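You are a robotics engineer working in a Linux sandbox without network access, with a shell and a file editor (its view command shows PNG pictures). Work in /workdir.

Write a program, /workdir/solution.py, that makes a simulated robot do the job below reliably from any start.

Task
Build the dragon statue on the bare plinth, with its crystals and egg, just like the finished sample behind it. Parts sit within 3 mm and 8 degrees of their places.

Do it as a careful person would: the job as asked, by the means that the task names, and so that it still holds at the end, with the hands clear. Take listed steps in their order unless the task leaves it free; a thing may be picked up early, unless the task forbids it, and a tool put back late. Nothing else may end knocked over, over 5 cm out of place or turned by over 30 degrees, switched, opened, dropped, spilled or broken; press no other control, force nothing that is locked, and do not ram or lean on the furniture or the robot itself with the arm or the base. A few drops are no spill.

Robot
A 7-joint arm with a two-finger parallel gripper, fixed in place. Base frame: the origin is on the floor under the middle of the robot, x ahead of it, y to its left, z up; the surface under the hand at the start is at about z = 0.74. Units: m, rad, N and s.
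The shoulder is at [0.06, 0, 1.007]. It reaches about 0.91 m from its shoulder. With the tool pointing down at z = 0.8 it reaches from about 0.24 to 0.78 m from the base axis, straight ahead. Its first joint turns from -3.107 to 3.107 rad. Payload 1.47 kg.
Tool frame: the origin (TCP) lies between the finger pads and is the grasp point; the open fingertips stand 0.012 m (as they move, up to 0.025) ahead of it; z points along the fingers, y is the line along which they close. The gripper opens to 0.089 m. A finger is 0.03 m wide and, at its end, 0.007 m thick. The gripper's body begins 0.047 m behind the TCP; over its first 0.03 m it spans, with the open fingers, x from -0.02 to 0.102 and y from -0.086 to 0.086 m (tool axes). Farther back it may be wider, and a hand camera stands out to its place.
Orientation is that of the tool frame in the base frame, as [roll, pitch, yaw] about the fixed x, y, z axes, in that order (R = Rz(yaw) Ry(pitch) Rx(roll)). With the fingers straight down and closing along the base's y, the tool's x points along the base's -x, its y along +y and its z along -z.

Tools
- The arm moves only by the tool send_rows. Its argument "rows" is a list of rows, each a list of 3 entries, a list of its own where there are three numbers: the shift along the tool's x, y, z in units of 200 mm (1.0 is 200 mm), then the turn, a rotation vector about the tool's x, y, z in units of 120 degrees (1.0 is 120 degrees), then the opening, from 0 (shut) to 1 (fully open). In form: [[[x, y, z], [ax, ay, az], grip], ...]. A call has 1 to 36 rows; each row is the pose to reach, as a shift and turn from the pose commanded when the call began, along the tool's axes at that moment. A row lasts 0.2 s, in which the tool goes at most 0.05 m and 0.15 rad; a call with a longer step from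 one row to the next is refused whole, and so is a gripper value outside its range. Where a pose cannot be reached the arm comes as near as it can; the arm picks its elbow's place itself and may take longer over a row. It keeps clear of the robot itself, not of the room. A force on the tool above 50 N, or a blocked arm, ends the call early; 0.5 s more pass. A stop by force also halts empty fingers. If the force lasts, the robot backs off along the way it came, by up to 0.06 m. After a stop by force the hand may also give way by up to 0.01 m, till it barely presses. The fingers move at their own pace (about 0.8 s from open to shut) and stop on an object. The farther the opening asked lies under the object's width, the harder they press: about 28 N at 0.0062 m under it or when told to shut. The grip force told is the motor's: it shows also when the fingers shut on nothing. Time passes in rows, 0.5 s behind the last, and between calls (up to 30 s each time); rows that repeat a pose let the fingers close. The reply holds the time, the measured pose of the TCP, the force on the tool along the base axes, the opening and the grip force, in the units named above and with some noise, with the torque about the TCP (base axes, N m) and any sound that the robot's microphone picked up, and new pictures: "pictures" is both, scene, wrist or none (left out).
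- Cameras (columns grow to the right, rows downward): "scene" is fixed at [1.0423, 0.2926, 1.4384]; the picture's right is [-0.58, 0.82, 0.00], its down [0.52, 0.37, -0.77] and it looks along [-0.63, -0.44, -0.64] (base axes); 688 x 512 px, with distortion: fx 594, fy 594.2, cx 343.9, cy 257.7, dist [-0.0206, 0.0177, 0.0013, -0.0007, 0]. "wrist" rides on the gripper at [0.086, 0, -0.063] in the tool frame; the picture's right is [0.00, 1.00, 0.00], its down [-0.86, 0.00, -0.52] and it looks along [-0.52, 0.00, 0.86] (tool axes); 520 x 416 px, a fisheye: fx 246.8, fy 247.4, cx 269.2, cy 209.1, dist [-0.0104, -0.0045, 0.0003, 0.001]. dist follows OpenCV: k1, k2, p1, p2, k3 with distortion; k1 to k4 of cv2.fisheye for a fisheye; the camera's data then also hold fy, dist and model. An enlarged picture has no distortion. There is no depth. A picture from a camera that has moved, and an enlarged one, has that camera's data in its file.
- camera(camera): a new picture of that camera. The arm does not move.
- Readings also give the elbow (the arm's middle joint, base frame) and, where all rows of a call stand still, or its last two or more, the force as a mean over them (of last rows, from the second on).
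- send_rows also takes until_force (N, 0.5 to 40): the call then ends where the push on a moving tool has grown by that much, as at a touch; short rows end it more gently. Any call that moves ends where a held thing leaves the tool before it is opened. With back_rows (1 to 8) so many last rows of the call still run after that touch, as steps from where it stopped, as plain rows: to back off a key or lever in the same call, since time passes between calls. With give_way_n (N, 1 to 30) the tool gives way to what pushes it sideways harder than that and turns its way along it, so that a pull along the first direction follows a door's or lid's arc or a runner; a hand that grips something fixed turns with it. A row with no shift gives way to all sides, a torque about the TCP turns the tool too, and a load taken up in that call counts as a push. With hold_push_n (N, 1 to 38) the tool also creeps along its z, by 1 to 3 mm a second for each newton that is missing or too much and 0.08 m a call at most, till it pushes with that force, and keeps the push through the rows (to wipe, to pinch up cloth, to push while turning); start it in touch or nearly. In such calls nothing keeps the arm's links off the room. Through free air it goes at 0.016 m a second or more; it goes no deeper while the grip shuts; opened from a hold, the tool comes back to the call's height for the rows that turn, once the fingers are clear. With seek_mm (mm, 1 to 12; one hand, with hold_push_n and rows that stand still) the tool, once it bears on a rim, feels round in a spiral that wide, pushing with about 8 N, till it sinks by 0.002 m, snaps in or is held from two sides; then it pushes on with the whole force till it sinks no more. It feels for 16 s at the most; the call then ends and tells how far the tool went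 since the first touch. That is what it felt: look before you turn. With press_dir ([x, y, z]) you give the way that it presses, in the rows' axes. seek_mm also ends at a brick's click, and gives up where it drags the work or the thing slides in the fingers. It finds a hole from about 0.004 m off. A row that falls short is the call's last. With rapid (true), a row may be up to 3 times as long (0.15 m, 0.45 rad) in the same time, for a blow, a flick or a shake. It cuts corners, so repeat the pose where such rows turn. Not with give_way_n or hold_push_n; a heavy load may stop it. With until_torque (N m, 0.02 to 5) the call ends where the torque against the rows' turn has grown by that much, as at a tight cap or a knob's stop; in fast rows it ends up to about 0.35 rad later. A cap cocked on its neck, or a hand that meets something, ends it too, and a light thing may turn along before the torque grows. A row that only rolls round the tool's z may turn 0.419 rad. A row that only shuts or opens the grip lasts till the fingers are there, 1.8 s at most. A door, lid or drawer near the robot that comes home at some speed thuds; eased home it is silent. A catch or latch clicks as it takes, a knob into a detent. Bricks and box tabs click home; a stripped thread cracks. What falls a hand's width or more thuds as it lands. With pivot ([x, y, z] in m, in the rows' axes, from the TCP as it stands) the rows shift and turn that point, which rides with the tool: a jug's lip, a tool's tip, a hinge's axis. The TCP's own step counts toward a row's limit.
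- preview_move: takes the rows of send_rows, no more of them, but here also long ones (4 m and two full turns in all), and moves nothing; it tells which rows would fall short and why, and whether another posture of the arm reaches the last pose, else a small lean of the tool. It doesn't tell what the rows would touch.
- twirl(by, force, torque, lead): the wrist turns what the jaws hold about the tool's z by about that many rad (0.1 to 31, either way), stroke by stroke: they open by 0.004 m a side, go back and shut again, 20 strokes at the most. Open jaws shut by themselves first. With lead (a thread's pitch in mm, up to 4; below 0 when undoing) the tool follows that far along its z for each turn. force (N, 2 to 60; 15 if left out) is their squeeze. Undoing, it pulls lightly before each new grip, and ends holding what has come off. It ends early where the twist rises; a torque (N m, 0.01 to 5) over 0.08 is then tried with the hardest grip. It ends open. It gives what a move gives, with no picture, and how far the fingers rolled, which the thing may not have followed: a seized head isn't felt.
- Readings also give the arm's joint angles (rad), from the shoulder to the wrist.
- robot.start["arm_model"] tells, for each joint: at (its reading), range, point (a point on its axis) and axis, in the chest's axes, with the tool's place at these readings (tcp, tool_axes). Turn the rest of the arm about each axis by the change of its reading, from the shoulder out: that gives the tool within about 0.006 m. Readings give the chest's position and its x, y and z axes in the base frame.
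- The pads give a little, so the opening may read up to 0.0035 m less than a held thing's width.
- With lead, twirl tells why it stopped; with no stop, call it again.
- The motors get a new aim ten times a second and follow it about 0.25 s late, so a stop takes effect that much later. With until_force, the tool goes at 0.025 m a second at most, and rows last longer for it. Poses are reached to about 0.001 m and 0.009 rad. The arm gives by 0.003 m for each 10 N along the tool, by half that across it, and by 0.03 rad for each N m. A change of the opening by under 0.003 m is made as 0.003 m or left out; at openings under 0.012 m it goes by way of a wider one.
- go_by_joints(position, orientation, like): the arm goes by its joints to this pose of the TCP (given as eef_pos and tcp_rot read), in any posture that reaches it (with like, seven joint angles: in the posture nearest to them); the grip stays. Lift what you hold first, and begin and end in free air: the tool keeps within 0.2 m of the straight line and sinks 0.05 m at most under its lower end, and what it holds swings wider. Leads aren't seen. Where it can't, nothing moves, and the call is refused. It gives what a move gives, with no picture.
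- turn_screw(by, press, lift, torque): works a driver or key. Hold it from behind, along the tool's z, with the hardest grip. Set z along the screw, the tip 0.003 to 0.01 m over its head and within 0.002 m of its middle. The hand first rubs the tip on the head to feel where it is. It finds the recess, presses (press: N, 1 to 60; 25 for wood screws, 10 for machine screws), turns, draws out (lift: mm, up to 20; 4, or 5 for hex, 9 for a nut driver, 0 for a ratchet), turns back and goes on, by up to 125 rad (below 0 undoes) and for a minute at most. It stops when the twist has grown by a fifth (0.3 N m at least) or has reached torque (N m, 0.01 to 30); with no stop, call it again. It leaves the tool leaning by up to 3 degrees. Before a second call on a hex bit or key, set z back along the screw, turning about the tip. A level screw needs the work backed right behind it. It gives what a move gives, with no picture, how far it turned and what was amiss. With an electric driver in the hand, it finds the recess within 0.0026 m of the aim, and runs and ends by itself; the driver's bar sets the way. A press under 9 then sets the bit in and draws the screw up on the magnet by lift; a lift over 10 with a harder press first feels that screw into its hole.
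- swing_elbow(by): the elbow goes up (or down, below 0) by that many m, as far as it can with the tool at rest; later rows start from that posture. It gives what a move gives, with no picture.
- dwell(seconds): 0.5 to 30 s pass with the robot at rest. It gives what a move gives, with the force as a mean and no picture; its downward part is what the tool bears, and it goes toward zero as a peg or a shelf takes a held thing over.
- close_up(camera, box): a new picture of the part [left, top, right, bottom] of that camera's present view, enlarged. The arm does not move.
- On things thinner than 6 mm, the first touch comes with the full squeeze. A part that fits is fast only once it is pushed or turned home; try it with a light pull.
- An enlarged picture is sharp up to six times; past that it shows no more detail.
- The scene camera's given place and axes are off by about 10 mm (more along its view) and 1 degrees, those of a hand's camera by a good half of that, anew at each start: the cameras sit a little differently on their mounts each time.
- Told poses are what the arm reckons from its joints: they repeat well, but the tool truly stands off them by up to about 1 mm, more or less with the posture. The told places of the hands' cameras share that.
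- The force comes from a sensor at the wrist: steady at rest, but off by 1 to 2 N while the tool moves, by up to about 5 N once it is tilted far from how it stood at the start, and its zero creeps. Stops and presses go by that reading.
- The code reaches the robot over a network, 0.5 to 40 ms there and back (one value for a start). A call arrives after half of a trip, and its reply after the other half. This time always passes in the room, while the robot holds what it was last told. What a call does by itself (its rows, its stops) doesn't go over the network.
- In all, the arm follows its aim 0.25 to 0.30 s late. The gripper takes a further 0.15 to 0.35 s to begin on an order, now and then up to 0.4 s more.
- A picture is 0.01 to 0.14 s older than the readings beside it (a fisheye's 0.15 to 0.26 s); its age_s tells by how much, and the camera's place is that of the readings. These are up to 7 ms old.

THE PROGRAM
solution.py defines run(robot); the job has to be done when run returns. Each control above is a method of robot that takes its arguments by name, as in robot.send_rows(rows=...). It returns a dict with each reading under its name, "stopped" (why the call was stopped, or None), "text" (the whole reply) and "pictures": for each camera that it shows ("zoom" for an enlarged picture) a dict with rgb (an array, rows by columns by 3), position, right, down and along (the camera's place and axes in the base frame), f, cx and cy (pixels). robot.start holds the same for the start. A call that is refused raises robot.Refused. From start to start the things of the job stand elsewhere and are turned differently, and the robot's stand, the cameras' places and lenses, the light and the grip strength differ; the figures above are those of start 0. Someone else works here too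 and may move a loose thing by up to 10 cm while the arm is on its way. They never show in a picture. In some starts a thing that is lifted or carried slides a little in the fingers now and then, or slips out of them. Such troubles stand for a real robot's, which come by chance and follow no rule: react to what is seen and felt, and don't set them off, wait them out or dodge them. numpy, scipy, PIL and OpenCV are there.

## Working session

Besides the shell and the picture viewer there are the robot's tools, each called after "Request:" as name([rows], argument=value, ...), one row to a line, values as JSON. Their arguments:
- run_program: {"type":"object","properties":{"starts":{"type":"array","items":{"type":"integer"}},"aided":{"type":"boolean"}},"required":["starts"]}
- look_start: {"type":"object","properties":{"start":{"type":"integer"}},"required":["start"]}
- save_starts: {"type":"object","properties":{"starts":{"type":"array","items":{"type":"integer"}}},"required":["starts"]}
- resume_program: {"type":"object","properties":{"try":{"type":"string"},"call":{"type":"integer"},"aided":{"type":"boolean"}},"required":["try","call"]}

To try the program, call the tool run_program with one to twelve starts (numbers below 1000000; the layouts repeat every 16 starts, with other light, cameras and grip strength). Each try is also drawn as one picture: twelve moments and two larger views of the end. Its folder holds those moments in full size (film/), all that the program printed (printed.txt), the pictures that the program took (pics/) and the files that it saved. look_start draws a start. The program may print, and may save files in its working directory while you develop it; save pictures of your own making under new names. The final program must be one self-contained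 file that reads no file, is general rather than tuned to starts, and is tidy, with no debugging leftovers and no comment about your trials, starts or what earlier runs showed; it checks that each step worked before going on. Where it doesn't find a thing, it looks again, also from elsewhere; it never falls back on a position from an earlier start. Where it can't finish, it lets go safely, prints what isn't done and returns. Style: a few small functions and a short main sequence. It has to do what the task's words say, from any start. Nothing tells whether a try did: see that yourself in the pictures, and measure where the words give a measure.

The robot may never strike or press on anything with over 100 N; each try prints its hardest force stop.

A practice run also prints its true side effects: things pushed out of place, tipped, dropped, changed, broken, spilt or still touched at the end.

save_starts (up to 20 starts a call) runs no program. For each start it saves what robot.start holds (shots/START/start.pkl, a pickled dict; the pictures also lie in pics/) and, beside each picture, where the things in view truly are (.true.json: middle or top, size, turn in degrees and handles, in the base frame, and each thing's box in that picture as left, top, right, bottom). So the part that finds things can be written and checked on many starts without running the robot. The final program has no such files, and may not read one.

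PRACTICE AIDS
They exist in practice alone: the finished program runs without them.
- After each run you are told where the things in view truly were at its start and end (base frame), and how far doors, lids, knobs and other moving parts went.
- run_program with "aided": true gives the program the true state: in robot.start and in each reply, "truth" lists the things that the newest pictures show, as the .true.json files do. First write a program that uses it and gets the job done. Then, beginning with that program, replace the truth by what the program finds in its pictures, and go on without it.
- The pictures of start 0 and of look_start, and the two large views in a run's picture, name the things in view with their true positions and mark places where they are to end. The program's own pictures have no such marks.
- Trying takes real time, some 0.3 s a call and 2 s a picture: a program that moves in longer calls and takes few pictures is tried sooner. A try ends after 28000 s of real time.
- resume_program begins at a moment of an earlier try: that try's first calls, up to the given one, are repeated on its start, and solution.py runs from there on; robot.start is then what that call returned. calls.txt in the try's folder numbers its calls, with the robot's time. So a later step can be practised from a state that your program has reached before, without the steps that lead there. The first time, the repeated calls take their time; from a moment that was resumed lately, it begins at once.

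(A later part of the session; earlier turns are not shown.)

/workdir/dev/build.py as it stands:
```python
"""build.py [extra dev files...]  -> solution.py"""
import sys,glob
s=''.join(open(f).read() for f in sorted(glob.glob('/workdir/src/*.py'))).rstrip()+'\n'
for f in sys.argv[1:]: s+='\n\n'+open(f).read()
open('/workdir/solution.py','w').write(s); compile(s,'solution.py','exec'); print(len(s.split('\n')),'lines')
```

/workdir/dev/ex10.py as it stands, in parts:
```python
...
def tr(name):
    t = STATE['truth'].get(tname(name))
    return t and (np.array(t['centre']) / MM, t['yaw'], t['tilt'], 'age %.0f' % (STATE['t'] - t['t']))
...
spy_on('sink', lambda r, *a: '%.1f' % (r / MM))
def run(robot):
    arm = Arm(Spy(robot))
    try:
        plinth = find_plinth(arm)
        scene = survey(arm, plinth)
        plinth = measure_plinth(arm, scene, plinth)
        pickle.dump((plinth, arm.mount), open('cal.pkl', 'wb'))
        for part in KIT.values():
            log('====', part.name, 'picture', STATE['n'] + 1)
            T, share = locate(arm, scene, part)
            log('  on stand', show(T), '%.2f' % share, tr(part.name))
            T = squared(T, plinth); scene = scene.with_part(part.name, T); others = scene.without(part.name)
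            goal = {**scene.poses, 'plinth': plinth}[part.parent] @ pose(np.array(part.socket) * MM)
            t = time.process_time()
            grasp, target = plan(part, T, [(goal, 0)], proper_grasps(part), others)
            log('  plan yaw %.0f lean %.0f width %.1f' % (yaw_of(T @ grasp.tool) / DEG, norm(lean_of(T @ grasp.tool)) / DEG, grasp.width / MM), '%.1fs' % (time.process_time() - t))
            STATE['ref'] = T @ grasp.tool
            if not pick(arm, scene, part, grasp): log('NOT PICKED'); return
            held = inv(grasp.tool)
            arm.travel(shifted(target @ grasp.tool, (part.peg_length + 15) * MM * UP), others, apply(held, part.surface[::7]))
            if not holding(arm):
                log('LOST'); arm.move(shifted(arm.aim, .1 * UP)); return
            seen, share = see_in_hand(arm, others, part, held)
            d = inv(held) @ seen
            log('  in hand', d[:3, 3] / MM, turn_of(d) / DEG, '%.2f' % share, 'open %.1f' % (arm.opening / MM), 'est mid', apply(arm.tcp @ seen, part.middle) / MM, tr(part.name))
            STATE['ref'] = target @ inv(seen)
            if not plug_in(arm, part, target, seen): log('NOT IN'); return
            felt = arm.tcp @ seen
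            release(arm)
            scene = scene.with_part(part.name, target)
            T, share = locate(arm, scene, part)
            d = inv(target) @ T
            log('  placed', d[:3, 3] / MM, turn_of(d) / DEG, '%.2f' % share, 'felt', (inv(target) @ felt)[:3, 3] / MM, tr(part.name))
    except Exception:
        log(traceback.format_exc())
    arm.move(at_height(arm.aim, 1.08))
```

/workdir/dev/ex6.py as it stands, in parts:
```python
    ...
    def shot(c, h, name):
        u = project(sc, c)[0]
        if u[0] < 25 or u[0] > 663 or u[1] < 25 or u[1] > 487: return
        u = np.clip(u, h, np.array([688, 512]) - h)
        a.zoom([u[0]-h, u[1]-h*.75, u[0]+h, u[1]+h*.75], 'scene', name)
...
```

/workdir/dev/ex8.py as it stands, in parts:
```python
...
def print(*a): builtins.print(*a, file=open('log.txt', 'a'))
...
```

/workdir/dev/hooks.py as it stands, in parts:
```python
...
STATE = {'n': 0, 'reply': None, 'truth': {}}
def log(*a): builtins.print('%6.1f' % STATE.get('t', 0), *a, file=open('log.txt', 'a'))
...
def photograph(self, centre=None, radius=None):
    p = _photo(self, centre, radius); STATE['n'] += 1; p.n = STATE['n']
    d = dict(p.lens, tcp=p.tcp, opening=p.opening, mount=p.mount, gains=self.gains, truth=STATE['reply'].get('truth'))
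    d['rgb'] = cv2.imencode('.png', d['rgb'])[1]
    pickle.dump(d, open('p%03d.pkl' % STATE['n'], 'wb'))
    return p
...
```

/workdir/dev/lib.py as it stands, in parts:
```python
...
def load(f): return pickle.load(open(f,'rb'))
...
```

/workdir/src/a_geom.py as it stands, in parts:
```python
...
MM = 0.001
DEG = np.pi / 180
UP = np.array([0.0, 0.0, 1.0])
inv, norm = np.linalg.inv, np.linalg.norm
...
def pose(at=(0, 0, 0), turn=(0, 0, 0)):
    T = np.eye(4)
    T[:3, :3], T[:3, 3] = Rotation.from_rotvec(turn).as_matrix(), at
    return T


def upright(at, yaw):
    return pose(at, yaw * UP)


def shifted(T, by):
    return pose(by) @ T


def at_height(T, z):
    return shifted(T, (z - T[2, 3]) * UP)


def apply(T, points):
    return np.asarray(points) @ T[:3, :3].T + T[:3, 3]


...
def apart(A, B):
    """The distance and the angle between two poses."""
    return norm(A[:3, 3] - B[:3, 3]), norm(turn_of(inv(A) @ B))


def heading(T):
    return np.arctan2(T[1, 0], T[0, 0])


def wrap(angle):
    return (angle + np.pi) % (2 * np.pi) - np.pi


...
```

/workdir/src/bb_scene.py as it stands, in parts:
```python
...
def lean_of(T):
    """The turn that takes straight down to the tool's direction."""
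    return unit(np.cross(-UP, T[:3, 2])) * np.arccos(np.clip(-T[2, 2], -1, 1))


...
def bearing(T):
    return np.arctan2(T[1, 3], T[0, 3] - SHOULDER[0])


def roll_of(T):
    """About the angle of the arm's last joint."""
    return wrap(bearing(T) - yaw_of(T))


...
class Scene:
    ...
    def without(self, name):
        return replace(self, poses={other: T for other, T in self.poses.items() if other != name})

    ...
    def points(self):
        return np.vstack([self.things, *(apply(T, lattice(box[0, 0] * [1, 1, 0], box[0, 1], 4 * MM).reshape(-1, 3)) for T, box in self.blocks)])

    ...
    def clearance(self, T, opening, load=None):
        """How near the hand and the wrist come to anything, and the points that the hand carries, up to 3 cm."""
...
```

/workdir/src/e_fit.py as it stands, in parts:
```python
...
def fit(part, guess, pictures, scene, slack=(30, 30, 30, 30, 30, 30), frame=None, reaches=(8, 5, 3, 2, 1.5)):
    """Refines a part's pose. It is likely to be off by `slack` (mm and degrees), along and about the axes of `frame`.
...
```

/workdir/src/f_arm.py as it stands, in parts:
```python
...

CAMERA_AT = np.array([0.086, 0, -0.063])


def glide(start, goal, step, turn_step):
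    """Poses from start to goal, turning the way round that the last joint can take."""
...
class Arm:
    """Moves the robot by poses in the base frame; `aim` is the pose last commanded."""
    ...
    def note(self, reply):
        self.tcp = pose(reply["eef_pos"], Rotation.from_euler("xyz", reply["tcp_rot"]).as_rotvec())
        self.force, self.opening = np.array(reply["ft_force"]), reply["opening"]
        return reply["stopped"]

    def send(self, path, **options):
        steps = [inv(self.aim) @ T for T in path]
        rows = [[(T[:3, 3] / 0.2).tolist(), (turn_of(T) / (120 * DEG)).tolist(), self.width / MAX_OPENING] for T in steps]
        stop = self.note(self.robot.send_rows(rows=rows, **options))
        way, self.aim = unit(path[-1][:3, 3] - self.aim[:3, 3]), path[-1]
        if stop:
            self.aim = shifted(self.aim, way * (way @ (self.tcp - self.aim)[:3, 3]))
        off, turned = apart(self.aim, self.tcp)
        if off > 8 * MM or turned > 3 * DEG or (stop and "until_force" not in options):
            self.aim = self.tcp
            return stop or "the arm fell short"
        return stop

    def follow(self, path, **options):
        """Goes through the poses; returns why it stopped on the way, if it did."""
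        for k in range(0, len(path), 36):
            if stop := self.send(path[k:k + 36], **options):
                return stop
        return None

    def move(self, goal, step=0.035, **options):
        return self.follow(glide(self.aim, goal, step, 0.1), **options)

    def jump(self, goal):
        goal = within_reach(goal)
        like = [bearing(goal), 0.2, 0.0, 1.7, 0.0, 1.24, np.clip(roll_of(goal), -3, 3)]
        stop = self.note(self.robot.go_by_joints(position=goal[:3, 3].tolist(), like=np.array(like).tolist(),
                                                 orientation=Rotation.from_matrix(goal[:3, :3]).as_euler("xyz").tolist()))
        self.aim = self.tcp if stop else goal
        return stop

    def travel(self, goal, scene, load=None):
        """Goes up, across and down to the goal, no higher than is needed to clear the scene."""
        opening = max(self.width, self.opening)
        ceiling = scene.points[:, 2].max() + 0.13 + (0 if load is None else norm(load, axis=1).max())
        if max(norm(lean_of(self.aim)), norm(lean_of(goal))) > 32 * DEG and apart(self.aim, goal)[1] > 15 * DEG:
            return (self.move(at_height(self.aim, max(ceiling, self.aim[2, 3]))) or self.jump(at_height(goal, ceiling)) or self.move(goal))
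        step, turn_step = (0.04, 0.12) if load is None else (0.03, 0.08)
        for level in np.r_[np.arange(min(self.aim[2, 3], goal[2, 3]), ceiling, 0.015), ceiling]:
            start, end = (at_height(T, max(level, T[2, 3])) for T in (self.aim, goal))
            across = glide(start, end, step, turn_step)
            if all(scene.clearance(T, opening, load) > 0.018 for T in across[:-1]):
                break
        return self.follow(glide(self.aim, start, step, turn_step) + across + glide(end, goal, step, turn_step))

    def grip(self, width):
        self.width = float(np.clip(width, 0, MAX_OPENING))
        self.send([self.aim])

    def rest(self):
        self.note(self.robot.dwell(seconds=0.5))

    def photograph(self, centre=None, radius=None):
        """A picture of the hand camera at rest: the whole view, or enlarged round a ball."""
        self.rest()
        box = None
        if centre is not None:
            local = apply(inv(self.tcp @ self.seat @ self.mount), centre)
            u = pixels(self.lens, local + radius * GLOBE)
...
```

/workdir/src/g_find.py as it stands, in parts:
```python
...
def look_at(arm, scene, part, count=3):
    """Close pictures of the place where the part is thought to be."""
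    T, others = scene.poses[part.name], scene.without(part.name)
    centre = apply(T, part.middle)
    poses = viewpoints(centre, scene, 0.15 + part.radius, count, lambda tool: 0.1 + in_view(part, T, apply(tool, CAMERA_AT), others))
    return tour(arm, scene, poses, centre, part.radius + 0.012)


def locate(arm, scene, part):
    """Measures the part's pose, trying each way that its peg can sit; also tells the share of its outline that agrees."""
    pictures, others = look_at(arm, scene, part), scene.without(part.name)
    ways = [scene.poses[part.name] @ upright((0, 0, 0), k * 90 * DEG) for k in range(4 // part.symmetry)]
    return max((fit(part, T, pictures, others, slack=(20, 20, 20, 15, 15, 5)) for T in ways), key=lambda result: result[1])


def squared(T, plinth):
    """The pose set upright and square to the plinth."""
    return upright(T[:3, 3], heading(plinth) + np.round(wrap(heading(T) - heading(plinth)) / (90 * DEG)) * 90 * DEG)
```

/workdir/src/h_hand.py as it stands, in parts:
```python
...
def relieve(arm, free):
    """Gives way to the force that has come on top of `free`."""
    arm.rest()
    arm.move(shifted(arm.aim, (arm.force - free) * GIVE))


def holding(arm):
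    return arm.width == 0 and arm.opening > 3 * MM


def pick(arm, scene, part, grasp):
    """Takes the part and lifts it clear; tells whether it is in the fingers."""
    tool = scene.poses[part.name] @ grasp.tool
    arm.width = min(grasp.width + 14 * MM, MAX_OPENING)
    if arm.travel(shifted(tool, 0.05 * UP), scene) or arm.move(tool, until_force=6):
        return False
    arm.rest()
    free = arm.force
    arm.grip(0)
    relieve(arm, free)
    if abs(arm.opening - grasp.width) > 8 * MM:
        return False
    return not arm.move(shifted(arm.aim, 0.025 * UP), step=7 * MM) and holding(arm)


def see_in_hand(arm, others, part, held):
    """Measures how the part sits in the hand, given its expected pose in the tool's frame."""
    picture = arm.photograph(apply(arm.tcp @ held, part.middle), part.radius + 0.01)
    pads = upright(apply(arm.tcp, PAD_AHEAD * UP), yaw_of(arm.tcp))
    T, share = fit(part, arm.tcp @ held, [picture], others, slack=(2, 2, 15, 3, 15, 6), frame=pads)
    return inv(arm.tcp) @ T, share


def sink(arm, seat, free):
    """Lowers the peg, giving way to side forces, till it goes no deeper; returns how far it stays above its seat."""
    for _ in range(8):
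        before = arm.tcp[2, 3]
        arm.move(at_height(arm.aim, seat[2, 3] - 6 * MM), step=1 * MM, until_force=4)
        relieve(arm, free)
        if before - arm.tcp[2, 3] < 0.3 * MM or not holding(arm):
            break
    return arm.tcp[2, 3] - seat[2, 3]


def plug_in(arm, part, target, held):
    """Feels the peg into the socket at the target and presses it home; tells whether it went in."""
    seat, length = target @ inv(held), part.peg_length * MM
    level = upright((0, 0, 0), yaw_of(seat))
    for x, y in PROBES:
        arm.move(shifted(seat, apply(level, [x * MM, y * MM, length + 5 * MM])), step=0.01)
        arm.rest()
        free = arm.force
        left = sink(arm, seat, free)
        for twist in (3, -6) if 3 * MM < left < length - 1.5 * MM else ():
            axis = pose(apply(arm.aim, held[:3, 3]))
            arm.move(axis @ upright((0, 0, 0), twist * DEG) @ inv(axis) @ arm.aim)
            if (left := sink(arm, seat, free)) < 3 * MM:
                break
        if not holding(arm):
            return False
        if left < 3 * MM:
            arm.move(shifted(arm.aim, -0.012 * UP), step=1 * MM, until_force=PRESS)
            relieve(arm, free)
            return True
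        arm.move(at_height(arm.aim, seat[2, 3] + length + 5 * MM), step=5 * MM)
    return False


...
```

```bash
cd /workdir && cat runs/016_start41/log.txt | cut -c1-900 | head -30
```

```text
   0.0 t: 0.0
eef_pos: [0.4207, -0.0463, 1.0264]
tcp_rot: [-3.14, 0.002, 3.141]
ft_force: [0.0, 0.0, 0.0]
ft_torque: [0.0, 0.0, 0.0]
opening: 0.089
gripper_force: 0.1
joint angles: [1.279, -0.935, -0.958, 2.196, -0.723, 1.599, -2.588]
elbow: [0.039, -0.2211, 1.2049]
chest position: [0.0, 0.0001, 1.0069]
chest axes: [[1.0, -0.0002, 0.0], [0.0002, 1.0, 0.0], [0.0, 0.0, 1.0]]
   2.6       SHORT from [ 420.7  -46.3 1026.4] roll 3.01 goal [ 514.2  -88.7 1100.9] roll -0.02 lean [ -2.5 -14.8   0. ] spare 186 at [ 449.6  -59.  1049.5] roll 2.06 t: 2.6 | eef_pos: [0.4496, -0.059, 1.0495] | tcp_rot: [-3.07, 0.042, -2.212] | ft_force: [-0.1, 0.0, -0.1] | ft_torque: [0.0, -0.02, 0.0] | opening: 0.089 | gripper_force: 0.1 | joint angles: [2.313, -1.855, -0.417, 2.007, -1.468, 2.695, -3.06] | elbow: [0.275, -0.2029, 0.9709] | out of reach, approached as far as the arm can: row 10 (row 10: joint 7 at its end (1 is at the shoulder); short by 0.006 m and 0.14 rad) | joints allow a turn about the tool's z of: [6.283, 0.0] | chest position: [0.0, 0.0001, 1.0069] | chest axes: [[1.0, 0.0001, 0.0], [-0.0001, 1.0, 0.0], [0.0, 0.0, 1.0]]
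   3.5       SHORT from [ 449.6  -59.  1049.5] roll 2.06 goal [ 497.1  177.5 1100.9] roll 0.04 lean [  5.  -14.1   0. ] spare 179 at [ 449.5  -59.2 1049.7] roll 2.06 t: 3.5 | eef_pos: [0.4495, -0.0592, 1.0497] | tcp_rot: [-3.068, 0.039, -2.211] | ft_force: [0.0, 0.0, -0.2] | ft_torque: [0.0, -0.01, 0.0] | opening: 0.089 | gripper_force: 0.0 | joint angles: [2.313, -1.854, -0.419, 2.005, -1.468, 2.695, -3.058] | elbow: [0.275, -0.2029, 0.9709] | out of reach, approached as far as the arm can: row 2 (row 2: joint 7 at its end (1 is at the shoulder); short by 0.011 m and 0.122 rad) | joints allow a turn about the tool's z of: [6.283, 0.0] | chest position: [0.0, 0.0001, 1.0069] | chest axes: [[1.0, 0.0, 0.0], [0.0, 1.0, 0.0], [0.0, 0.0, 1.0]]
   4.5       SHORT from [ 449.5  -59.2 1049.7] roll 2.06 goal [ 447.9 -358.3 1100.9] roll -0.07 lean [ -9.4 -11.7   0. ] spare 136 at [ 449.5  -59.2 1049.6] roll 2.06 t: 4.5 | eef_pos: [0.4495, -0.0592, 1.0496] | tcp_rot: [-3.068, 0.039, -2.211] | ft_force: [0.0, 0.0, -0.2] | ft_torque: [0.01, 0.0, 0.0] | opening: 0.089 | gripper_force: 0.0 | joint angles: [2.313, -1.854, -0.419, 2.005, -1.468, 2.695, -3.058] | elbow: [0.275, -0.2029, 0.9709] | out of reach, approached as far as the arm can: row 2 (row 2: joint 7 at its end (1 is at the shoulder); short by 0.023 m and 0.122 rad) | joints allow a turn about the tool's z of: [6.283, 0.0] | chest position: [0.0, 0.0001, 1.0069] | chest axes: [[1.0, 0.0, 0.0], [0.0, 1.0, 0.0], [0.0, 0.0, 1.0]]
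   5.4       SHORT from [ 449.5  -59.2 1049.6] roll 2.06 goal [ 353.2    0.  1100.9] roll 0.00 lean [ -0. -15.   0.] spare 288 at [ 449.5  -59.2 1049.6] roll 2.06 t: 5.4 | eef_pos: [0.4495, -0.0592, 1.0496] | tcp_rot: [-3.068, 0.039, -2.211] | ft_force: [0.0, 0.0, -0.2] | ft_torque: [0.01, 0.0, 0.0] | opening: 0.089 | gripper_force: 0.1 | joint angles: [2.313, -1.854, -0.419, 2.005, -1.468, 2.695, -3.058] | elbow: [0.275, -0.2029, 0.9709] | out of reach, approached as far as the arm can: row 2 (row 2: joint 7 at its end (1 is at the shoulder); short by 0.007 m and 0.122 rad) | joints allow a turn about the tool's z of: [6.283, 0.0] | chest position: [0.0, 0.0001, 1.0069] | chest axes: [[1.0, 0.0, 0.0], [0.0, 1.0, 0.0], [0.0, 0.0, 1.0]]
   5.4 Traceback (most recent call last):
  File "solution.py", line 1009, in run
    try: find_plinth(arm)
         ~~~~~~~~~~~^^^^^
  File "solution.py", line 711, in find_plinth
    raise Trouble("the bare plinth was not found")
<run_path>.Trouble: the bare plinth was not found
```

```bash
cd /workdir && python3 - <<'EOF'
import pickle,glob
s=pickle.load(open(glob.glob('shots/*/start.pkl')[0],'rb')); print(list(s))
def sub(f,a,b):
    s=open(f).read(); assert s.count(a)==1,(f,a); open(f,'w').write(s.replace(a,b))
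s=open('src/f_arm.py').read()
i=s.index('    def travel('); j=s.index('    def grip(')
s=s[:i]+'''    def travel(self, goal, scene, load=None):
        """Goes up, across and down to the goal: low by rows where that works, else high by the joints."""
        ceiling = scene.points[:, 2].max() + 0.13 + (0 if load is None else norm(load, axis=1).max())
        twisted = abs(self.joints[2]) > 0.9 or abs(self.joints[6] - roll_of(self.aim)) > 1.2
        steep = max(norm(lean_of(self.aim)), norm(lean_of(goal))) > 32 * DEG and apart(self.aim, goal)[1] > 15 * DEG
        stop = SHORT if twisted or steep else self.follow(self.low_way(goal, scene, load, ceiling))
        if stop != SHORT:
            return stop
        return self.move(at_height(self.aim, max(ceiling, self.aim[2, 3]))) or self.jump(at_height(goal, max(ceiling, goal[2, 3]))) or self.move(goal)

    def low_way(self, goal, scene, load, ceiling):
        """The poses on the lowest way to the goal that clears the scene."""
        steps = (0.04, 0.12) if load is None else (0.03, 0.08)
        for level in np.r_[np.arange(min(self.aim[2, 3], goal[2, 3]), ceiling, 0.015), ceiling]:
            start, end = (at_height(T, max(level, T[2, 3])) for T in (self.aim, goal))
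            across = glide(start, end, *steps)
            if all(scene.clearance(T, max(self.width, self.opening), load) > 0.018 for T in across[:-1]):
                break
        return glide(self.aim, start, *steps) + across + glide(end, goal, *steps)

    def trim(self, goal):
        """Takes out the little by which the tool has come to rest beside the goal."""
        self.rest()
        self.move(shifted(self.aim, (goal - self.tcp)[:3, 3]))
        self.rest()

'''+s[j:]
s=s.replace('return stop or "the arm fell short"','return stop or SHORT').replace('CAMERA_AT = np.array([0.086, 0, -0.063])\n','CAMERA_AT = np.array([0.086, 0, -0.063])\nSHORT = "the arm fell short"\n')
s=s.replace('self.force, self.opening = np.array(reply["ft_force"]), reply["opening"]','self.force, self.opening, self.joints = np.array(reply["ft_force"]), reply["opening"], reply["joint angles"]')
open('src/f_arm.py','w').write(s)
s=open('src/h_hand.py').read()
i=s.index('def sink('); j=s.index('def plug_in(')
s=s[:i]+'''def sink(arm, seat, free):
    """Lowers the peg, giving way to side forces, till it goes no deeper; returns how far it stays above its seat."""
    before = np.inf
    while holding(arm):
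        arm.move(at_height(arm.aim, seat[2, 3] - 8 * MM), step=1 * MM, until_force=3)
        if not 0.3 * MM < before - arm.tcp[2, 3] or arm.tcp[2, 3] < seat[2, 3] - 5 * MM:
            break
        before = arm.tcp[2, 3]
        arm.move(shifted(arm.aim, -2 * MM * UP))
        relieve(arm, free)
    return arm.tcp[2, 3] - seat[2, 3]


'''+s[j:]
s=s.replace('''        arm.move(shifted(seat, apply(level, [x * MM, y * MM, length + 5 * MM])), step=0.01)
        arm.rest()
''','''        above = shifted(seat, apply(level, [x * MM, y * MM, length + 5 * MM]))
        arm.move(above, step=0.01)
        arm.trim(above)
''')
s=s.replace('''        return False
    arm.rest()
    free = arm.force
    arm.grip(0)
    relieve(arm, free)
''','''        return False
    arm.trim(tool)
    free = arm.force
    arm.grip(0)
    relieve(arm, free)
''')
open('src/h_hand.py','w').write(s)
s=open('src/g_find.py').read()
i=s.index('def locate(')
s=s[:i]+'''def locate(arm, scene, part, plinth):
    """Measures the part's pose, trying each way that its peg can sit; also tells the share of its outline that agrees."""
    pictures, others = look_at(arm, scene, part), scene.without(part.name)
    ways = [scene.poses[part.name] @ upright((0, 0, 0), k * 90 * DEG) for k in range(4 // part.symmetry)]
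    return max((fit(part, T, pictures, others, slack=(20, 20, 20, 15, 15, 5)) for T in ways), key=lambda result: result[1])


def squared(part, T, plinth):
    """The pose set upright and square to the plinth, about the part's middle."""
    yaw = heading(plinth) + np.round(wrap(heading(T) - heading(plinth)) / (90 * DEG)) * 90 * DEG
    return upright(apply(T, part.centre_of_mass), yaw) @ pose(-part.centre_of_mass)


'''
open('src/g_find.py','w').write(s)
s=open('dev/ex10.py').read()
s=s.replace('locate(arm, scene, part)','locate(arm, scene, part, plinth)').replace('squared(T, plinth)','squared(part, T, plinth)')
s=s.replace("""            seen, share = see_in_hand(arm, others, part, held)
""","""            seen, share = see_in_hand(arm, others, part, held); REC[part.name] = dict(STATE['rec'], hover=STATE['n'], held=held, start=T, target=target, others=(others.poses, others.blocks))
""").replace("""            STATE['ref'] = target @ inv(seen)
""","""            seen = held; STATE['ref'] = target @ inv(seen)
""").replace("""            felt = arm.tcp @ seen
""","""            felt = arm.tcp @ seen; REC[part.name]['end'] = arm.tcp; pickle.dump(REC, open('rec.pkl', 'wb'))
""").replace("if not plug_in(arm, part, target, seen): log('NOT IN'); return","pickle.dump(REC, open('rec.pkl', 'wb'))\n            if not plug_in(arm, part, target, seen): log('NOT IN'); return")
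s=s.replace("def run(robot):","""REC = {}
_grip = Arm.grip
def grip(self, width):
    if width == 0:
        part = STATE['part']; shot = lambda: self.photograph(apply(STATE['T'], part.middle), part.radius + 0.01).n
        log('    before closing', (self.tcp - STATE['ref'])[:3, 3] / MM); a = shot(); _grip(self, width); STATE['rec'] = dict(open=a, shut=shot()); log('    shut', tr(part.name))
    else: _grip(self, width)
Arm.grip = grip
_travel = Arm.travel
def travel(self, goal, *a):
    s = _travel(self, goal, *a); q = np.array(self.joints)
    builtins.print('%.0f %.2f %.2f %.2f %.2f %.2f %.2f %.2f' % (STATE['t'], q[2], q[4], q[6], roll_of(self.aim), norm(lean_of(self.aim)), STATE['reply']['elbow'][2], q[0] - bearing(self.aim)), file=open('joints.txt', 'a'))
    return s
Arm.travel = travel
def run(robot):""").replace("STATE['ref'] = T @ grasp.tool","STATE.update(ref=T @ grasp.tool, T=T, part=part)")
open('dev/ex10.py','w').write(s)
EOF
python3 dev/build.py dev/hooks.py dev/ex10.py
```

```text
['stopped', 'text', 't', 'eef_pos', 'tcp_rot', 'ft_force', 'ft_torque', 'opening', 'gripper_force', 'joint angles', 'elbow', 'chest position', 'chest axes', 'pictures', 'arm_model']
1086 lines
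```

Request:
run_program(starts=[40,41,42,43,44,45,46,47], aided=true)

```text
start 40: the program ran to its end; ended at 890 s after 581 calls; force stops 0; side effects: none; picture: runs/017_start40/film.png
truly, at the start (base frame, m): dragon body middle [0.535, 0.012, 0.803], turned -90.0 degrees; dragon tail middle [0.533, -0.369, 0.793], turned -90.0 degrees; tall crystal middle [0.53, -0.48, 0.799], turned -90.0 degrees; short crystal middle [0.63, 0.1, 0.788], turned -90.0 degrees; dragon egg middle [0.53, 0.105, 0.785], turned -90.0 degrees; right dragon wing middle [0.711, -0.396, 0.817], turned -90.0 degrees; left dragon wing middle [0.713, 0.034, 0.817], turned -90.0 degrees; dragon neck middle [0.628, -0.46, 0.792], turned 0.0 degrees; dragon head middle [0.62, -0.005, 0.79], turned -90.0 degrees
truly, at the end (base frame, m): dragon body middle [0.651, -0.188, 0.813], turned -90.0 degrees; dragon tail middle [0.634, -0.265, 0.803], turned -92.0 degrees; tall crystal middle [0.679, -0.112, 0.809], turned -89.0 degrees; short crystal middle [0.603, -0.112, 0.798], turned -89.0 degrees; dragon egg middle [0.595, -0.178, 0.795], turned -90.0 degrees; right dragon wing middle [0.687, -0.234, 0.898], turned -90.0 degrees; left dragon wing middle [0.615, -0.234, 0.899], turned -90.0 degrees; dragon neck middle [0.651, -0.167, 0.876], turned -90.0 degrees; dragon head middle [0.652, -0.155, 0.924], turned -90.0 degrees; bare dragon plinth middle [0.641, -0.19, 0.77], turned -90.0 degrees; figurine board middle [0.62, -0.19, 0.764], turned -90.0 degrees; sample dragon statue middle [0.913, -0.028, 0.841], turned -84.0 degrees
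truly, parts that move: reel deck zero button slides from 0 (shut) to 2 (open) mm: -0 at the start, -0 to -0 on the way, -0 at the end; reel deck stop button slides from 0 (shut) to 2 (open) mm: -0 at the start, -0 to -0 on the way, -0 at the end; reel deck play button slides from 0 (shut) to 2 (open) mm: -0 at the start, -0 to -0 on the way, -0 at the end; reel deck wind button slides from 0 (shut) to 2 (open) mm: -0 at the start, -0 to -0 on the way, -0 at the end

start 41: the program ran to its end; ended at 831 s after 531 calls; force stops 0; side effects: none; picture: runs/017_start41/film.png
truly, at the start (base frame, m): dragon body middle [0.585, 0.012, 0.803], turned -90.0 degrees; dragon tail middle [0.583, -0.369, 0.793], turned -90.0 degrees; tall crystal middle [0.58, -0.48, 0.799], turned -90.0 degrees; short crystal middle [0.68, 0.1, 0.788], turned -90.0 degrees; dragon egg middle [0.58, 0.105, 0.785], turned -90.0 degrees; right dragon wing middle [0.761, -0.396, 0.817], turned -90.0 degrees; left dragon wing middle [0.763, 0.034, 0.817], turned -90.0 degrees; dragon neck middle [0.678, -0.46, 0.792], turned 0.0 degrees; dragon head middle [0.67, -0.005, 0.79], turned -90.0 degrees; figurine board middle [0.67, -0.19, 0.764], turned -90.0 degrees; bare dragon plinth middle [0.69, -0.19, 0.77], turned -90.0 degrees
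truly, at the end (base frame, m): dragon body middle [0.701, -0.188, 0.813], turned -91.0 degrees; dragon tail middle [0.684, -0.265, 0.803], turned -90.0 degrees; tall crystal middle [0.729, -0.113, 0.809], turned -90.0 degrees; short crystal middle [0.653, -0.112, 0.798], turned -90.0 degrees; dragon egg middle [0.645, -0.178, 0.795], turned -90.0 degrees; right dragon wing middle [0.737, -0.234, 0.899], turned -91.0 degrees; left dragon wing middle [0.664, -0.234, 0.899], turned -91.0 degrees; dragon neck middle [0.701, -0.167, 0.876], turned -90.0 degrees; dragon head middle [0.701, -0.156, 0.924], turned -90.0 degrees; bare dragon plinth middle [0.691, -0.19, 0.77], turned -90.0 degrees; figurine board middle [0.67, -0.19, 0.764], turned -90.0 degrees; sample dragon statue middle [0.955, -0.091, 0.841], turned -82.0 degrees
truly, parts that move: reel deck stop button slides from 0 (shut) to 2 (open) mm: -0 at the start, -0 to -0 on the way, -0 at the end; reel deck zero button slides from 0 (shut) to 2 (open) mm: -0 at the start, -0 to -0 on the way, -0 at the end

start 42: the program ran to its end; ended at 832 s after 530 calls; force stops 0; side effects: none; picture: runs/017_start42/film.png
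truly, at the start (base frame, m): dragon body middle [0.535, 0.062, 0.803], turned -90.0 degrees; dragon tail middle [0.533, -0.319, 0.793], turned -90.0 degrees; tall crystal middle [0.53, -0.43, 0.799], turned -90.0 degrees; short crystal middle [0.63, 0.15, 0.788], turned -90.0 degrees; dragon egg middle [0.53, 0.155, 0.785], turned -90.0 degrees; right dragon wing middle [0.711, -0.346, 0.817], turned -90.0 degrees; left dragon wing middle [0.714, 0.084, 0.817], turned -90.0 degrees; dragon neck middle [0.628, -0.41, 0.792], turned 0.0 degrees; dragon head middle [0.62, 0.045, 0.79], turned -90.0 degrees; reel deck rewind button middle [0.44, 0.525, 0.894], slid to -0.0 (shut 0.0, open 0.002); reel deck wind button middle [0.482, 0.525, 0.894], slid to -0.0 (shut 0.0, open 0.002); reel deck play button middle [0.524, 0.525, 0.894], slid to -0.0 (shut 0.0, open 0.002); reel deck stop button middle [0.566, 0.525, 0.894], slid to -0.0 (shut 0.0, open 0.002); reel deck zero button middle [0.608, 0.525, 0.894], slid to -0.0 (shut 0.0, open 0.002); reel deck speed knob middle [0.195, 0.525, 0.9], turned to 0.0 degrees (shut 0.0, open 60.0); red patch plug middle [0.702, 0.264, 0.747], turned 180.0 degrees
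truly, at the end (base frame, m): dragon body middle [0.651, -0.138, 0.813], turned -90.0 degrees; dragon tail middle [0.634, -0.216, 0.803], turned -90.0 degrees; tall crystal middle [0.679, -0.062, 0.809], turned -90.0 degrees; short crystal middle [0.603, -0.062, 0.798], turned -90.0 degrees; dragon egg middle [0.595, -0.128, 0.795], turned -90.0 degrees; right dragon wing middle [0.687, -0.184, 0.899], turned -90.0 degrees; left dragon wing middle [0.614, -0.184, 0.899], turned -90.0 degrees; dragon neck middle [0.651, -0.118, 0.876], turned -90.0 degrees; dragon head middle [0.651, -0.106, 0.924], turned -90.0 degrees; bare dragon plinth middle [0.641, -0.14, 0.77], turned -90.0 degrees; figurine board middle [0.62, -0.14, 0.764], turned -90.0 degrees; sample dragon statue middle [0.903, 0.034, 0.841], turned -91.0 degrees
truly, parts that move: reel deck rewind button slides from 0 (shut) to 2 (open) mm: -0 at the start, -0 to -0 on the way, -0 at the end; reel deck wind button slides from 0 (shut) to 2 (open) mm: -0 at the start, -0 to -0 on the way, -0 at the end; reel deck play button slides from 0 (shut) to 2 (open) mm: -0 at the start, -0 to -0 on the way, -0 at the end; reel deck stop button slides from 0 (shut) to 2 (open) mm: -0 at the start, -0 to -0 on the way, -0 at the end; reel deck zero button slides from 0 (shut) to 2 (open) mm: -0 at the start, -0 to -0 on the way, -0 at the end; reel deck speed knob turns from 0 (shut) to 60 (open) degrees: 0 at the start, 0 to 0 on the way, 0 at the end

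start 43: the program ran to its end; ended at 333 s after 211 calls; force stops 0; side effects: none; picture: runs/017_start43/film.png
truly, at the start (base frame, m): dragon body middle [0.485, 0.012, 0.803], turned -90.0 degrees; dragon tail middle [0.483, -0.369, 0.793], turned -90.0 degrees; tall crystal middle [0.48, -0.48, 0.799], turned -90.0 degrees; short crystal middle [0.58, 0.1, 0.788], turned -90.0 degrees; dragon egg middle [0.48, 0.105, 0.785], turned -90.0 degrees; right dragon wing middle [0.661, -0.396, 0.817], turned -90.0 degrees; left dragon wing middle [0.663, 0.034, 0.817], turned -90.0 degrees; dragon neck middle [0.578, -0.46, 0.792], turned 0.0 degrees; dragon head middle [0.57, -0.005, 0.79], turned -90.0 degrees; bare dragon plinth middle [0.59, -0.19, 0.77], turned -90.0 degrees; figurine board middle [0.57, -0.19, 0.764], turned -90.0 degrees
truly, at the end (base frame, m): dragon body middle [0.485, 0.012, 0.803], turned -90.0 degrees; dragon tail middle [0.584, -0.266, 0.803], turned -90.0 degrees; tall crystal middle [0.48, -0.48, 0.799], turned -90.0 degrees; short crystal middle [0.539, 0.063, 0.765], turned -62.0 degrees; dragon egg middle [0.544, -0.179, 0.795], turned -90.0 degrees; right dragon wing middle [0.661, -0.396, 0.817], turned -90.0 degrees; left dragon wing middle [0.663, 0.034, 0.817], turned -90.0 degrees; dragon neck middle [0.578, -0.46, 0.792], turned 0.0 degrees; dragon head middle [0.57, -0.004, 0.79], turned -90.0 degrees; bare dragon plinth middle [0.59, -0.19, 0.77], turned -90.0 degrees; figurine board middle [0.57, -0.19, 0.764], turned -90.0 degrees; red patch plug middle [0.652, 0.214, 0.747], turned 180.0 degrees; sample dragon statue middle [0.861, -0.112, 0.841], turned -105.0 degrees; red patch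 plug middle [0.738, 0.214, 0.747], turned 180.0 degrees; green patch plug middle [0.777, 0.214, 0.747], turned -180.0 degrees; red patch lead middle [0.695, 0.32, 0.743]

start 44: the program ran to its end; ended at 756 s after 549 calls; force stops 0; side effects: dr neck is still touched; picture: runs/017_start44/film.png
truly, at the start (base frame, m): dragon body middle [0.585, 0.012, 0.803], turned -90.0 degrees; dragon tail middle [0.583, -0.369, 0.793], turned -90.0 degrees; tall crystal middle [0.58, -0.48, 0.799], turned -90.0 degrees; short crystal middle [0.68, 0.1, 0.788], turned -90.0 degrees; dragon egg middle [0.58, 0.105, 0.785], turned -90.0 degrees; right dragon wing middle [0.761, -0.396, 0.817], turned -90.0 degrees; left dragon wing middle [0.763, 0.034, 0.817], turned -90.0 degrees; dragon neck middle [0.678, -0.46, 0.792], turned 0.0 degrees; dragon head middle [0.67, -0.005, 0.79], turned -90.0 degrees; figurine board middle [0.67, -0.19, 0.764], turned -90.0 degrees; bare dragon plinth middle [0.69, -0.19, 0.77], turned -90.0 degrees; red patch plug middle [0.752, 0.214, 0.747], turned 180.0 degrees
truly, at the end (base frame, m): dragon body middle [0.701, -0.189, 0.813], turned -90.0 degrees; dragon tail middle [0.684, -0.266, 0.803], turned -89.0 degrees; tall crystal middle [0.729, -0.113, 0.809], turned -90.0 degrees; short crystal middle [0.653, -0.113, 0.798], turned -90.0 degrees; dragon egg middle [0.645, -0.179, 0.795], turned -90.0 degrees; right dragon wing middle [0.762, -0.397, 0.817], turned -90.0 degrees; left dragon wing middle [0.763, 0.033, 0.817], turned -90.0 degrees; dragon neck middle [0.702, -0.166, 0.889], turned -93.0 degrees; dragon head middle [0.67, -0.005, 0.79], turned -90.0 degrees; bare dragon plinth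 middle [0.691, -0.191, 0.77], turned -90.0 degrees; figurine board middle [0.67, -0.19, 0.764], turned -90.0 degrees; sample dragon statue middle [0.936, -0.071, 0.841], turned -81.0 degrees

start 45: the program ran to its end; ended at 937 s after 621 calls; force stops 0; side effects: none; picture: runs/017_start45/film.png
truly, at the start (base frame, m): dragon body middle [0.535, 0.012, 0.803], turned -90.0 degrees; dragon tail middle [0.533, -0.369, 0.793], turned -90.0 degrees; tall crystal middle [0.53, -0.48, 0.799], turned -90.0 degrees; short crystal middle [0.63, 0.1, 0.788], turned -90.0 degrees; dragon egg middle [0.53, 0.105, 0.785], turned -90.0 degrees; right dragon wing middle [0.711, -0.396, 0.817], turned -90.0 degrees; left dragon wing middle [0.713, 0.034, 0.817], turned -90.0 degrees; dragon neck middle [0.628, -0.46, 0.792], turned 0.0 degrees; dragon head middle [0.62, -0.005, 0.79], turned -90.0 degrees; red patch plug middle [0.702, 0.214, 0.747], turned 180.0 degrees; bare dragon plinth middle [0.64, -0.19, 0.77], turned -90.0 degrees; figurine board middle [0.62, -0.19, 0.764], turned -90.0 degrees; reel deck rewind button middle [0.44, 0.475, 0.894], slid to -0.0 (shut 0.0, open 0.002); reel deck wind button middle [0.482, 0.475, 0.894], slid to -0.0 (shut 0.0, open 0.002); reel deck play button middle [0.524, 0.475, 0.894], slid to -0.0 (shut 0.0, open 0.002); reel deck stop button middle [0.566, 0.475, 0.894], slid to -0.0 (shut 0.0, open 0.002)
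truly, at the end (base frame, m): dragon body middle [0.651, -0.188, 0.813], turned -90.0 degrees; dragon tail middle [0.634, -0.265, 0.803], turned -89.0 degrees; tall crystal middle [0.679, -0.112, 0.809], turned -89.0 degrees; short crystal middle [0.603, -0.113, 0.798], turned -89.0 degrees; dragon egg middle [0.595, -0.178, 0.795], turned -90.0 degrees; right dragon wing middle [0.687, -0.235, 0.899], turned -90.0 degrees; left dragon wing middle [0.615, -0.234, 0.899], turned -90.0 degrees; dragon neck middle [0.651, -0.168, 0.876], turned -90.0 degrees; dragon head middle [0.652, -0.156, 0.924], turned -90.0 degrees; bare dragon plinth middle [0.641, -0.19, 0.77], turned -90.0 degrees; figurine board middle [0.62, -0.19, 0.764], turned -90.0 degrees; sample dragon statue middle [0.906, -0.018, 0.841], turned -88.0 degrees
truly, parts that move: reel deck rewind button slides from 0 (shut) to 2 (open) mm: -0 at the start, -0 to -0 on the way, -0 at the end; reel deck wind button slides from 0 (shut) to 2 (open) mm: -0 at the start, -0 to -0 on the way, -0 at the end; reel deck play button slides from 0 (shut) to 2 (open) mm: -0 at the start, -0 to -0 on the way, -0 at the end; reel deck stop button slides from 0 (shut) to 2 (open) mm: -0 at the start, -0 to -0 on the way, -0 at the end; reel deck zero button slides from 0 (shut) to 2 (open) mm: -0 at the start, -0 to -0 on the way, -0 at the end

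start 46: the program ran to its end; ended at 553 s after 343 calls; force stops 0; side effects: none; picture: runs/017_start46/film.png
truly, at the start (base frame, m): dragon body middle [0.585, 0.062, 0.803], turned -90.0 degrees; dragon tail middle [0.583, -0.319, 0.793], turned -90.0 degrees; tall crystal middle [0.58, -0.43, 0.799], turned -90.0 degrees; short crystal middle [0.68, 0.15, 0.788], turned -90.0 degrees; dragon egg middle [0.58, 0.155, 0.785], turned -90.0 degrees; right dragon wing middle [0.761, -0.346, 0.817], turned -90.0 degrees; left dragon wing middle [0.764, 0.084, 0.817], turned -90.0 degrees; dragon neck middle [0.678, -0.41, 0.792], turned 0.0 degrees; dragon head middle [0.67, 0.045, 0.79], turned -90.0 degrees; reel deck rewind button middle [0.49, 0.525, 0.894], slid to -0.0 (shut 0.0, open 0.002); reel deck wind button middle [0.532, 0.525, 0.894], slid to -0.0 (shut 0.0, open 0.002); reel deck speed knob middle [0.245, 0.525, 0.9], turned to 0.0 degrees (shut 0.0, open 60.0); reel deck play button middle [0.574, 0.525, 0.894], slid to -0.0 (shut 0.0, open 0.002); reel deck stop button middle [0.616, 0.525, 0.894], slid to -0.0 (shut 0.0, open 0.002); reel deck zero button middle [0.658, 0.525, 0.894], slid to -0.0 (shut 0.0, open 0.002)
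truly, at the end (base frame, m): dragon body middle [0.701, -0.138, 0.813], turned -90.0 degrees; dragon tail middle [0.684, -0.216, 0.803], turned -90.0 degrees; tall crystal middle [0.729, -0.062, 0.809], turned -90.0 degrees; short crystal middle [0.653, -0.062, 0.798], turned -90.0 degrees; dragon egg middle [0.645, -0.129, 0.795], turned -90.0 degrees; right dragon wing middle [0.762, -0.346, 0.817], turned -90.0 degrees; left dragon wing middle [0.763, 0.084, 0.817], turned -90.0 degrees; dragon neck middle [0.678, -0.41, 0.792], turned 0.0 degrees; dragon head middle [0.67, 0.045, 0.79], turned -90.0 degrees; bare dragon plinth middle [0.691, -0.14, 0.77], turned -90.0 degrees; figurine board middle [0.67, -0.14, 0.764], turned -90.0 degrees; sample dragon statue middle [0.949, -0.07, 0.841], turned -105.0 degrees; red patch plug middle [0.752, 0.264, 0.747], turned 180.0 degrees
truly, parts that move: reel deck rewind button slides from 0 (shut) to 2 (open) mm: -0 at the start, -0 to -0 on the way, -0 at the end; reel deck wind button slides from 0 (shut) to 2 (open) mm: -0 at the start, -0 to -0 on the way, -0 at the end; reel deck speed knob turns from 0 (shut) to 60 (open) degrees: 0 at the start, 0 to 0 on the way, 0 at the end; reel deck play button slides from 0 (shut) to 2 (open) mm: -0 at the start, -0 to -0 on the way, -0 at the end; reel deck stop button slides from 0 (shut) to 2 (open) mm: -0 at the start, -0 to -0 on the way, -0 at the end; reel deck zero button slides from 0 (shut) to 2 (open) mm: -0 at the start, -0 to -0 on the way, -0 at the end

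start 47: the program ran to its end; ended at 867 s after 562 calls; force stops 0; side effects: none; picture: runs/017_start47/film.png
truly, at the start (base frame, m): dragon body middle [0.435, 0.012, 0.803], turned -90.0 degrees; dragon tail middle [0.433, -0.369, 0.793], turned -90.0 degrees; tall crystal middle [0.43, -0.48, 0.799], turned -90.0 degrees; short crystal middle [0.53, 0.1, 0.788], turned -90.0 degrees; dragon egg middle [0.43, 0.105, 0.785], turned -90.0 degrees; right dragon wing middle [0.611, -0.396, 0.817], turned -90.0 degrees; left dragon wing middle [0.613, 0.034, 0.817], turned -90.0 degrees; dragon neck middle [0.528, -0.46, 0.792], turned 0.0 degrees; dragon head middle [0.52, -0.004, 0.79], turned -90.0 degrees; bare dragon plinth middle [0.54, -0.19, 0.77], turned -90.0 degrees; figurine board middle [0.52, -0.19, 0.764], turned -90.0 degrees; red patch plug middle [0.602, 0.214, 0.747], turned 180.0 degrees; red patch plug middle [0.688, 0.214, 0.747], turned 180.0 degrees
truly, at the end (base frame, m): dragon body middle [0.551, -0.188, 0.813], turned -90.0 degrees; dragon tail middle [0.534, -0.266, 0.803], turned -87.0 degrees; tall crystal middle [0.579, -0.113, 0.809], turned -90.0 degrees; short crystal middle [0.503, -0.112, 0.798], turned -90.0 degrees; dragon egg middle [0.494, -0.178, 0.795], turned -90.0 degrees; right dragon wing middle [0.587, -0.234, 0.899], turned -90.0 degrees; left dragon wing middle [0.514, -0.234, 0.899], turned -90.0 degrees; dragon neck middle [0.55, -0.168, 0.876], turned -90.0 degrees; dragon head middle [0.55, -0.156, 0.924], turned -90.0 degrees; bare dragon plinth middle [0.541, -0.19, 0.77], turned -90.0 degrees; figurine board middle [0.52, -0.19, 0.764], turned -90.0 degrees
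truly, parts that move: reel deck stop button slides from 0 (shut) to 2 (open) mm: -0 at the start, -0 to -0 on the way, -0 at the end; reel deck zero button slides from 0 (shut) to 2 (open) mm: -0 at the start, -0 to -0 on the way, -0 at the end
```

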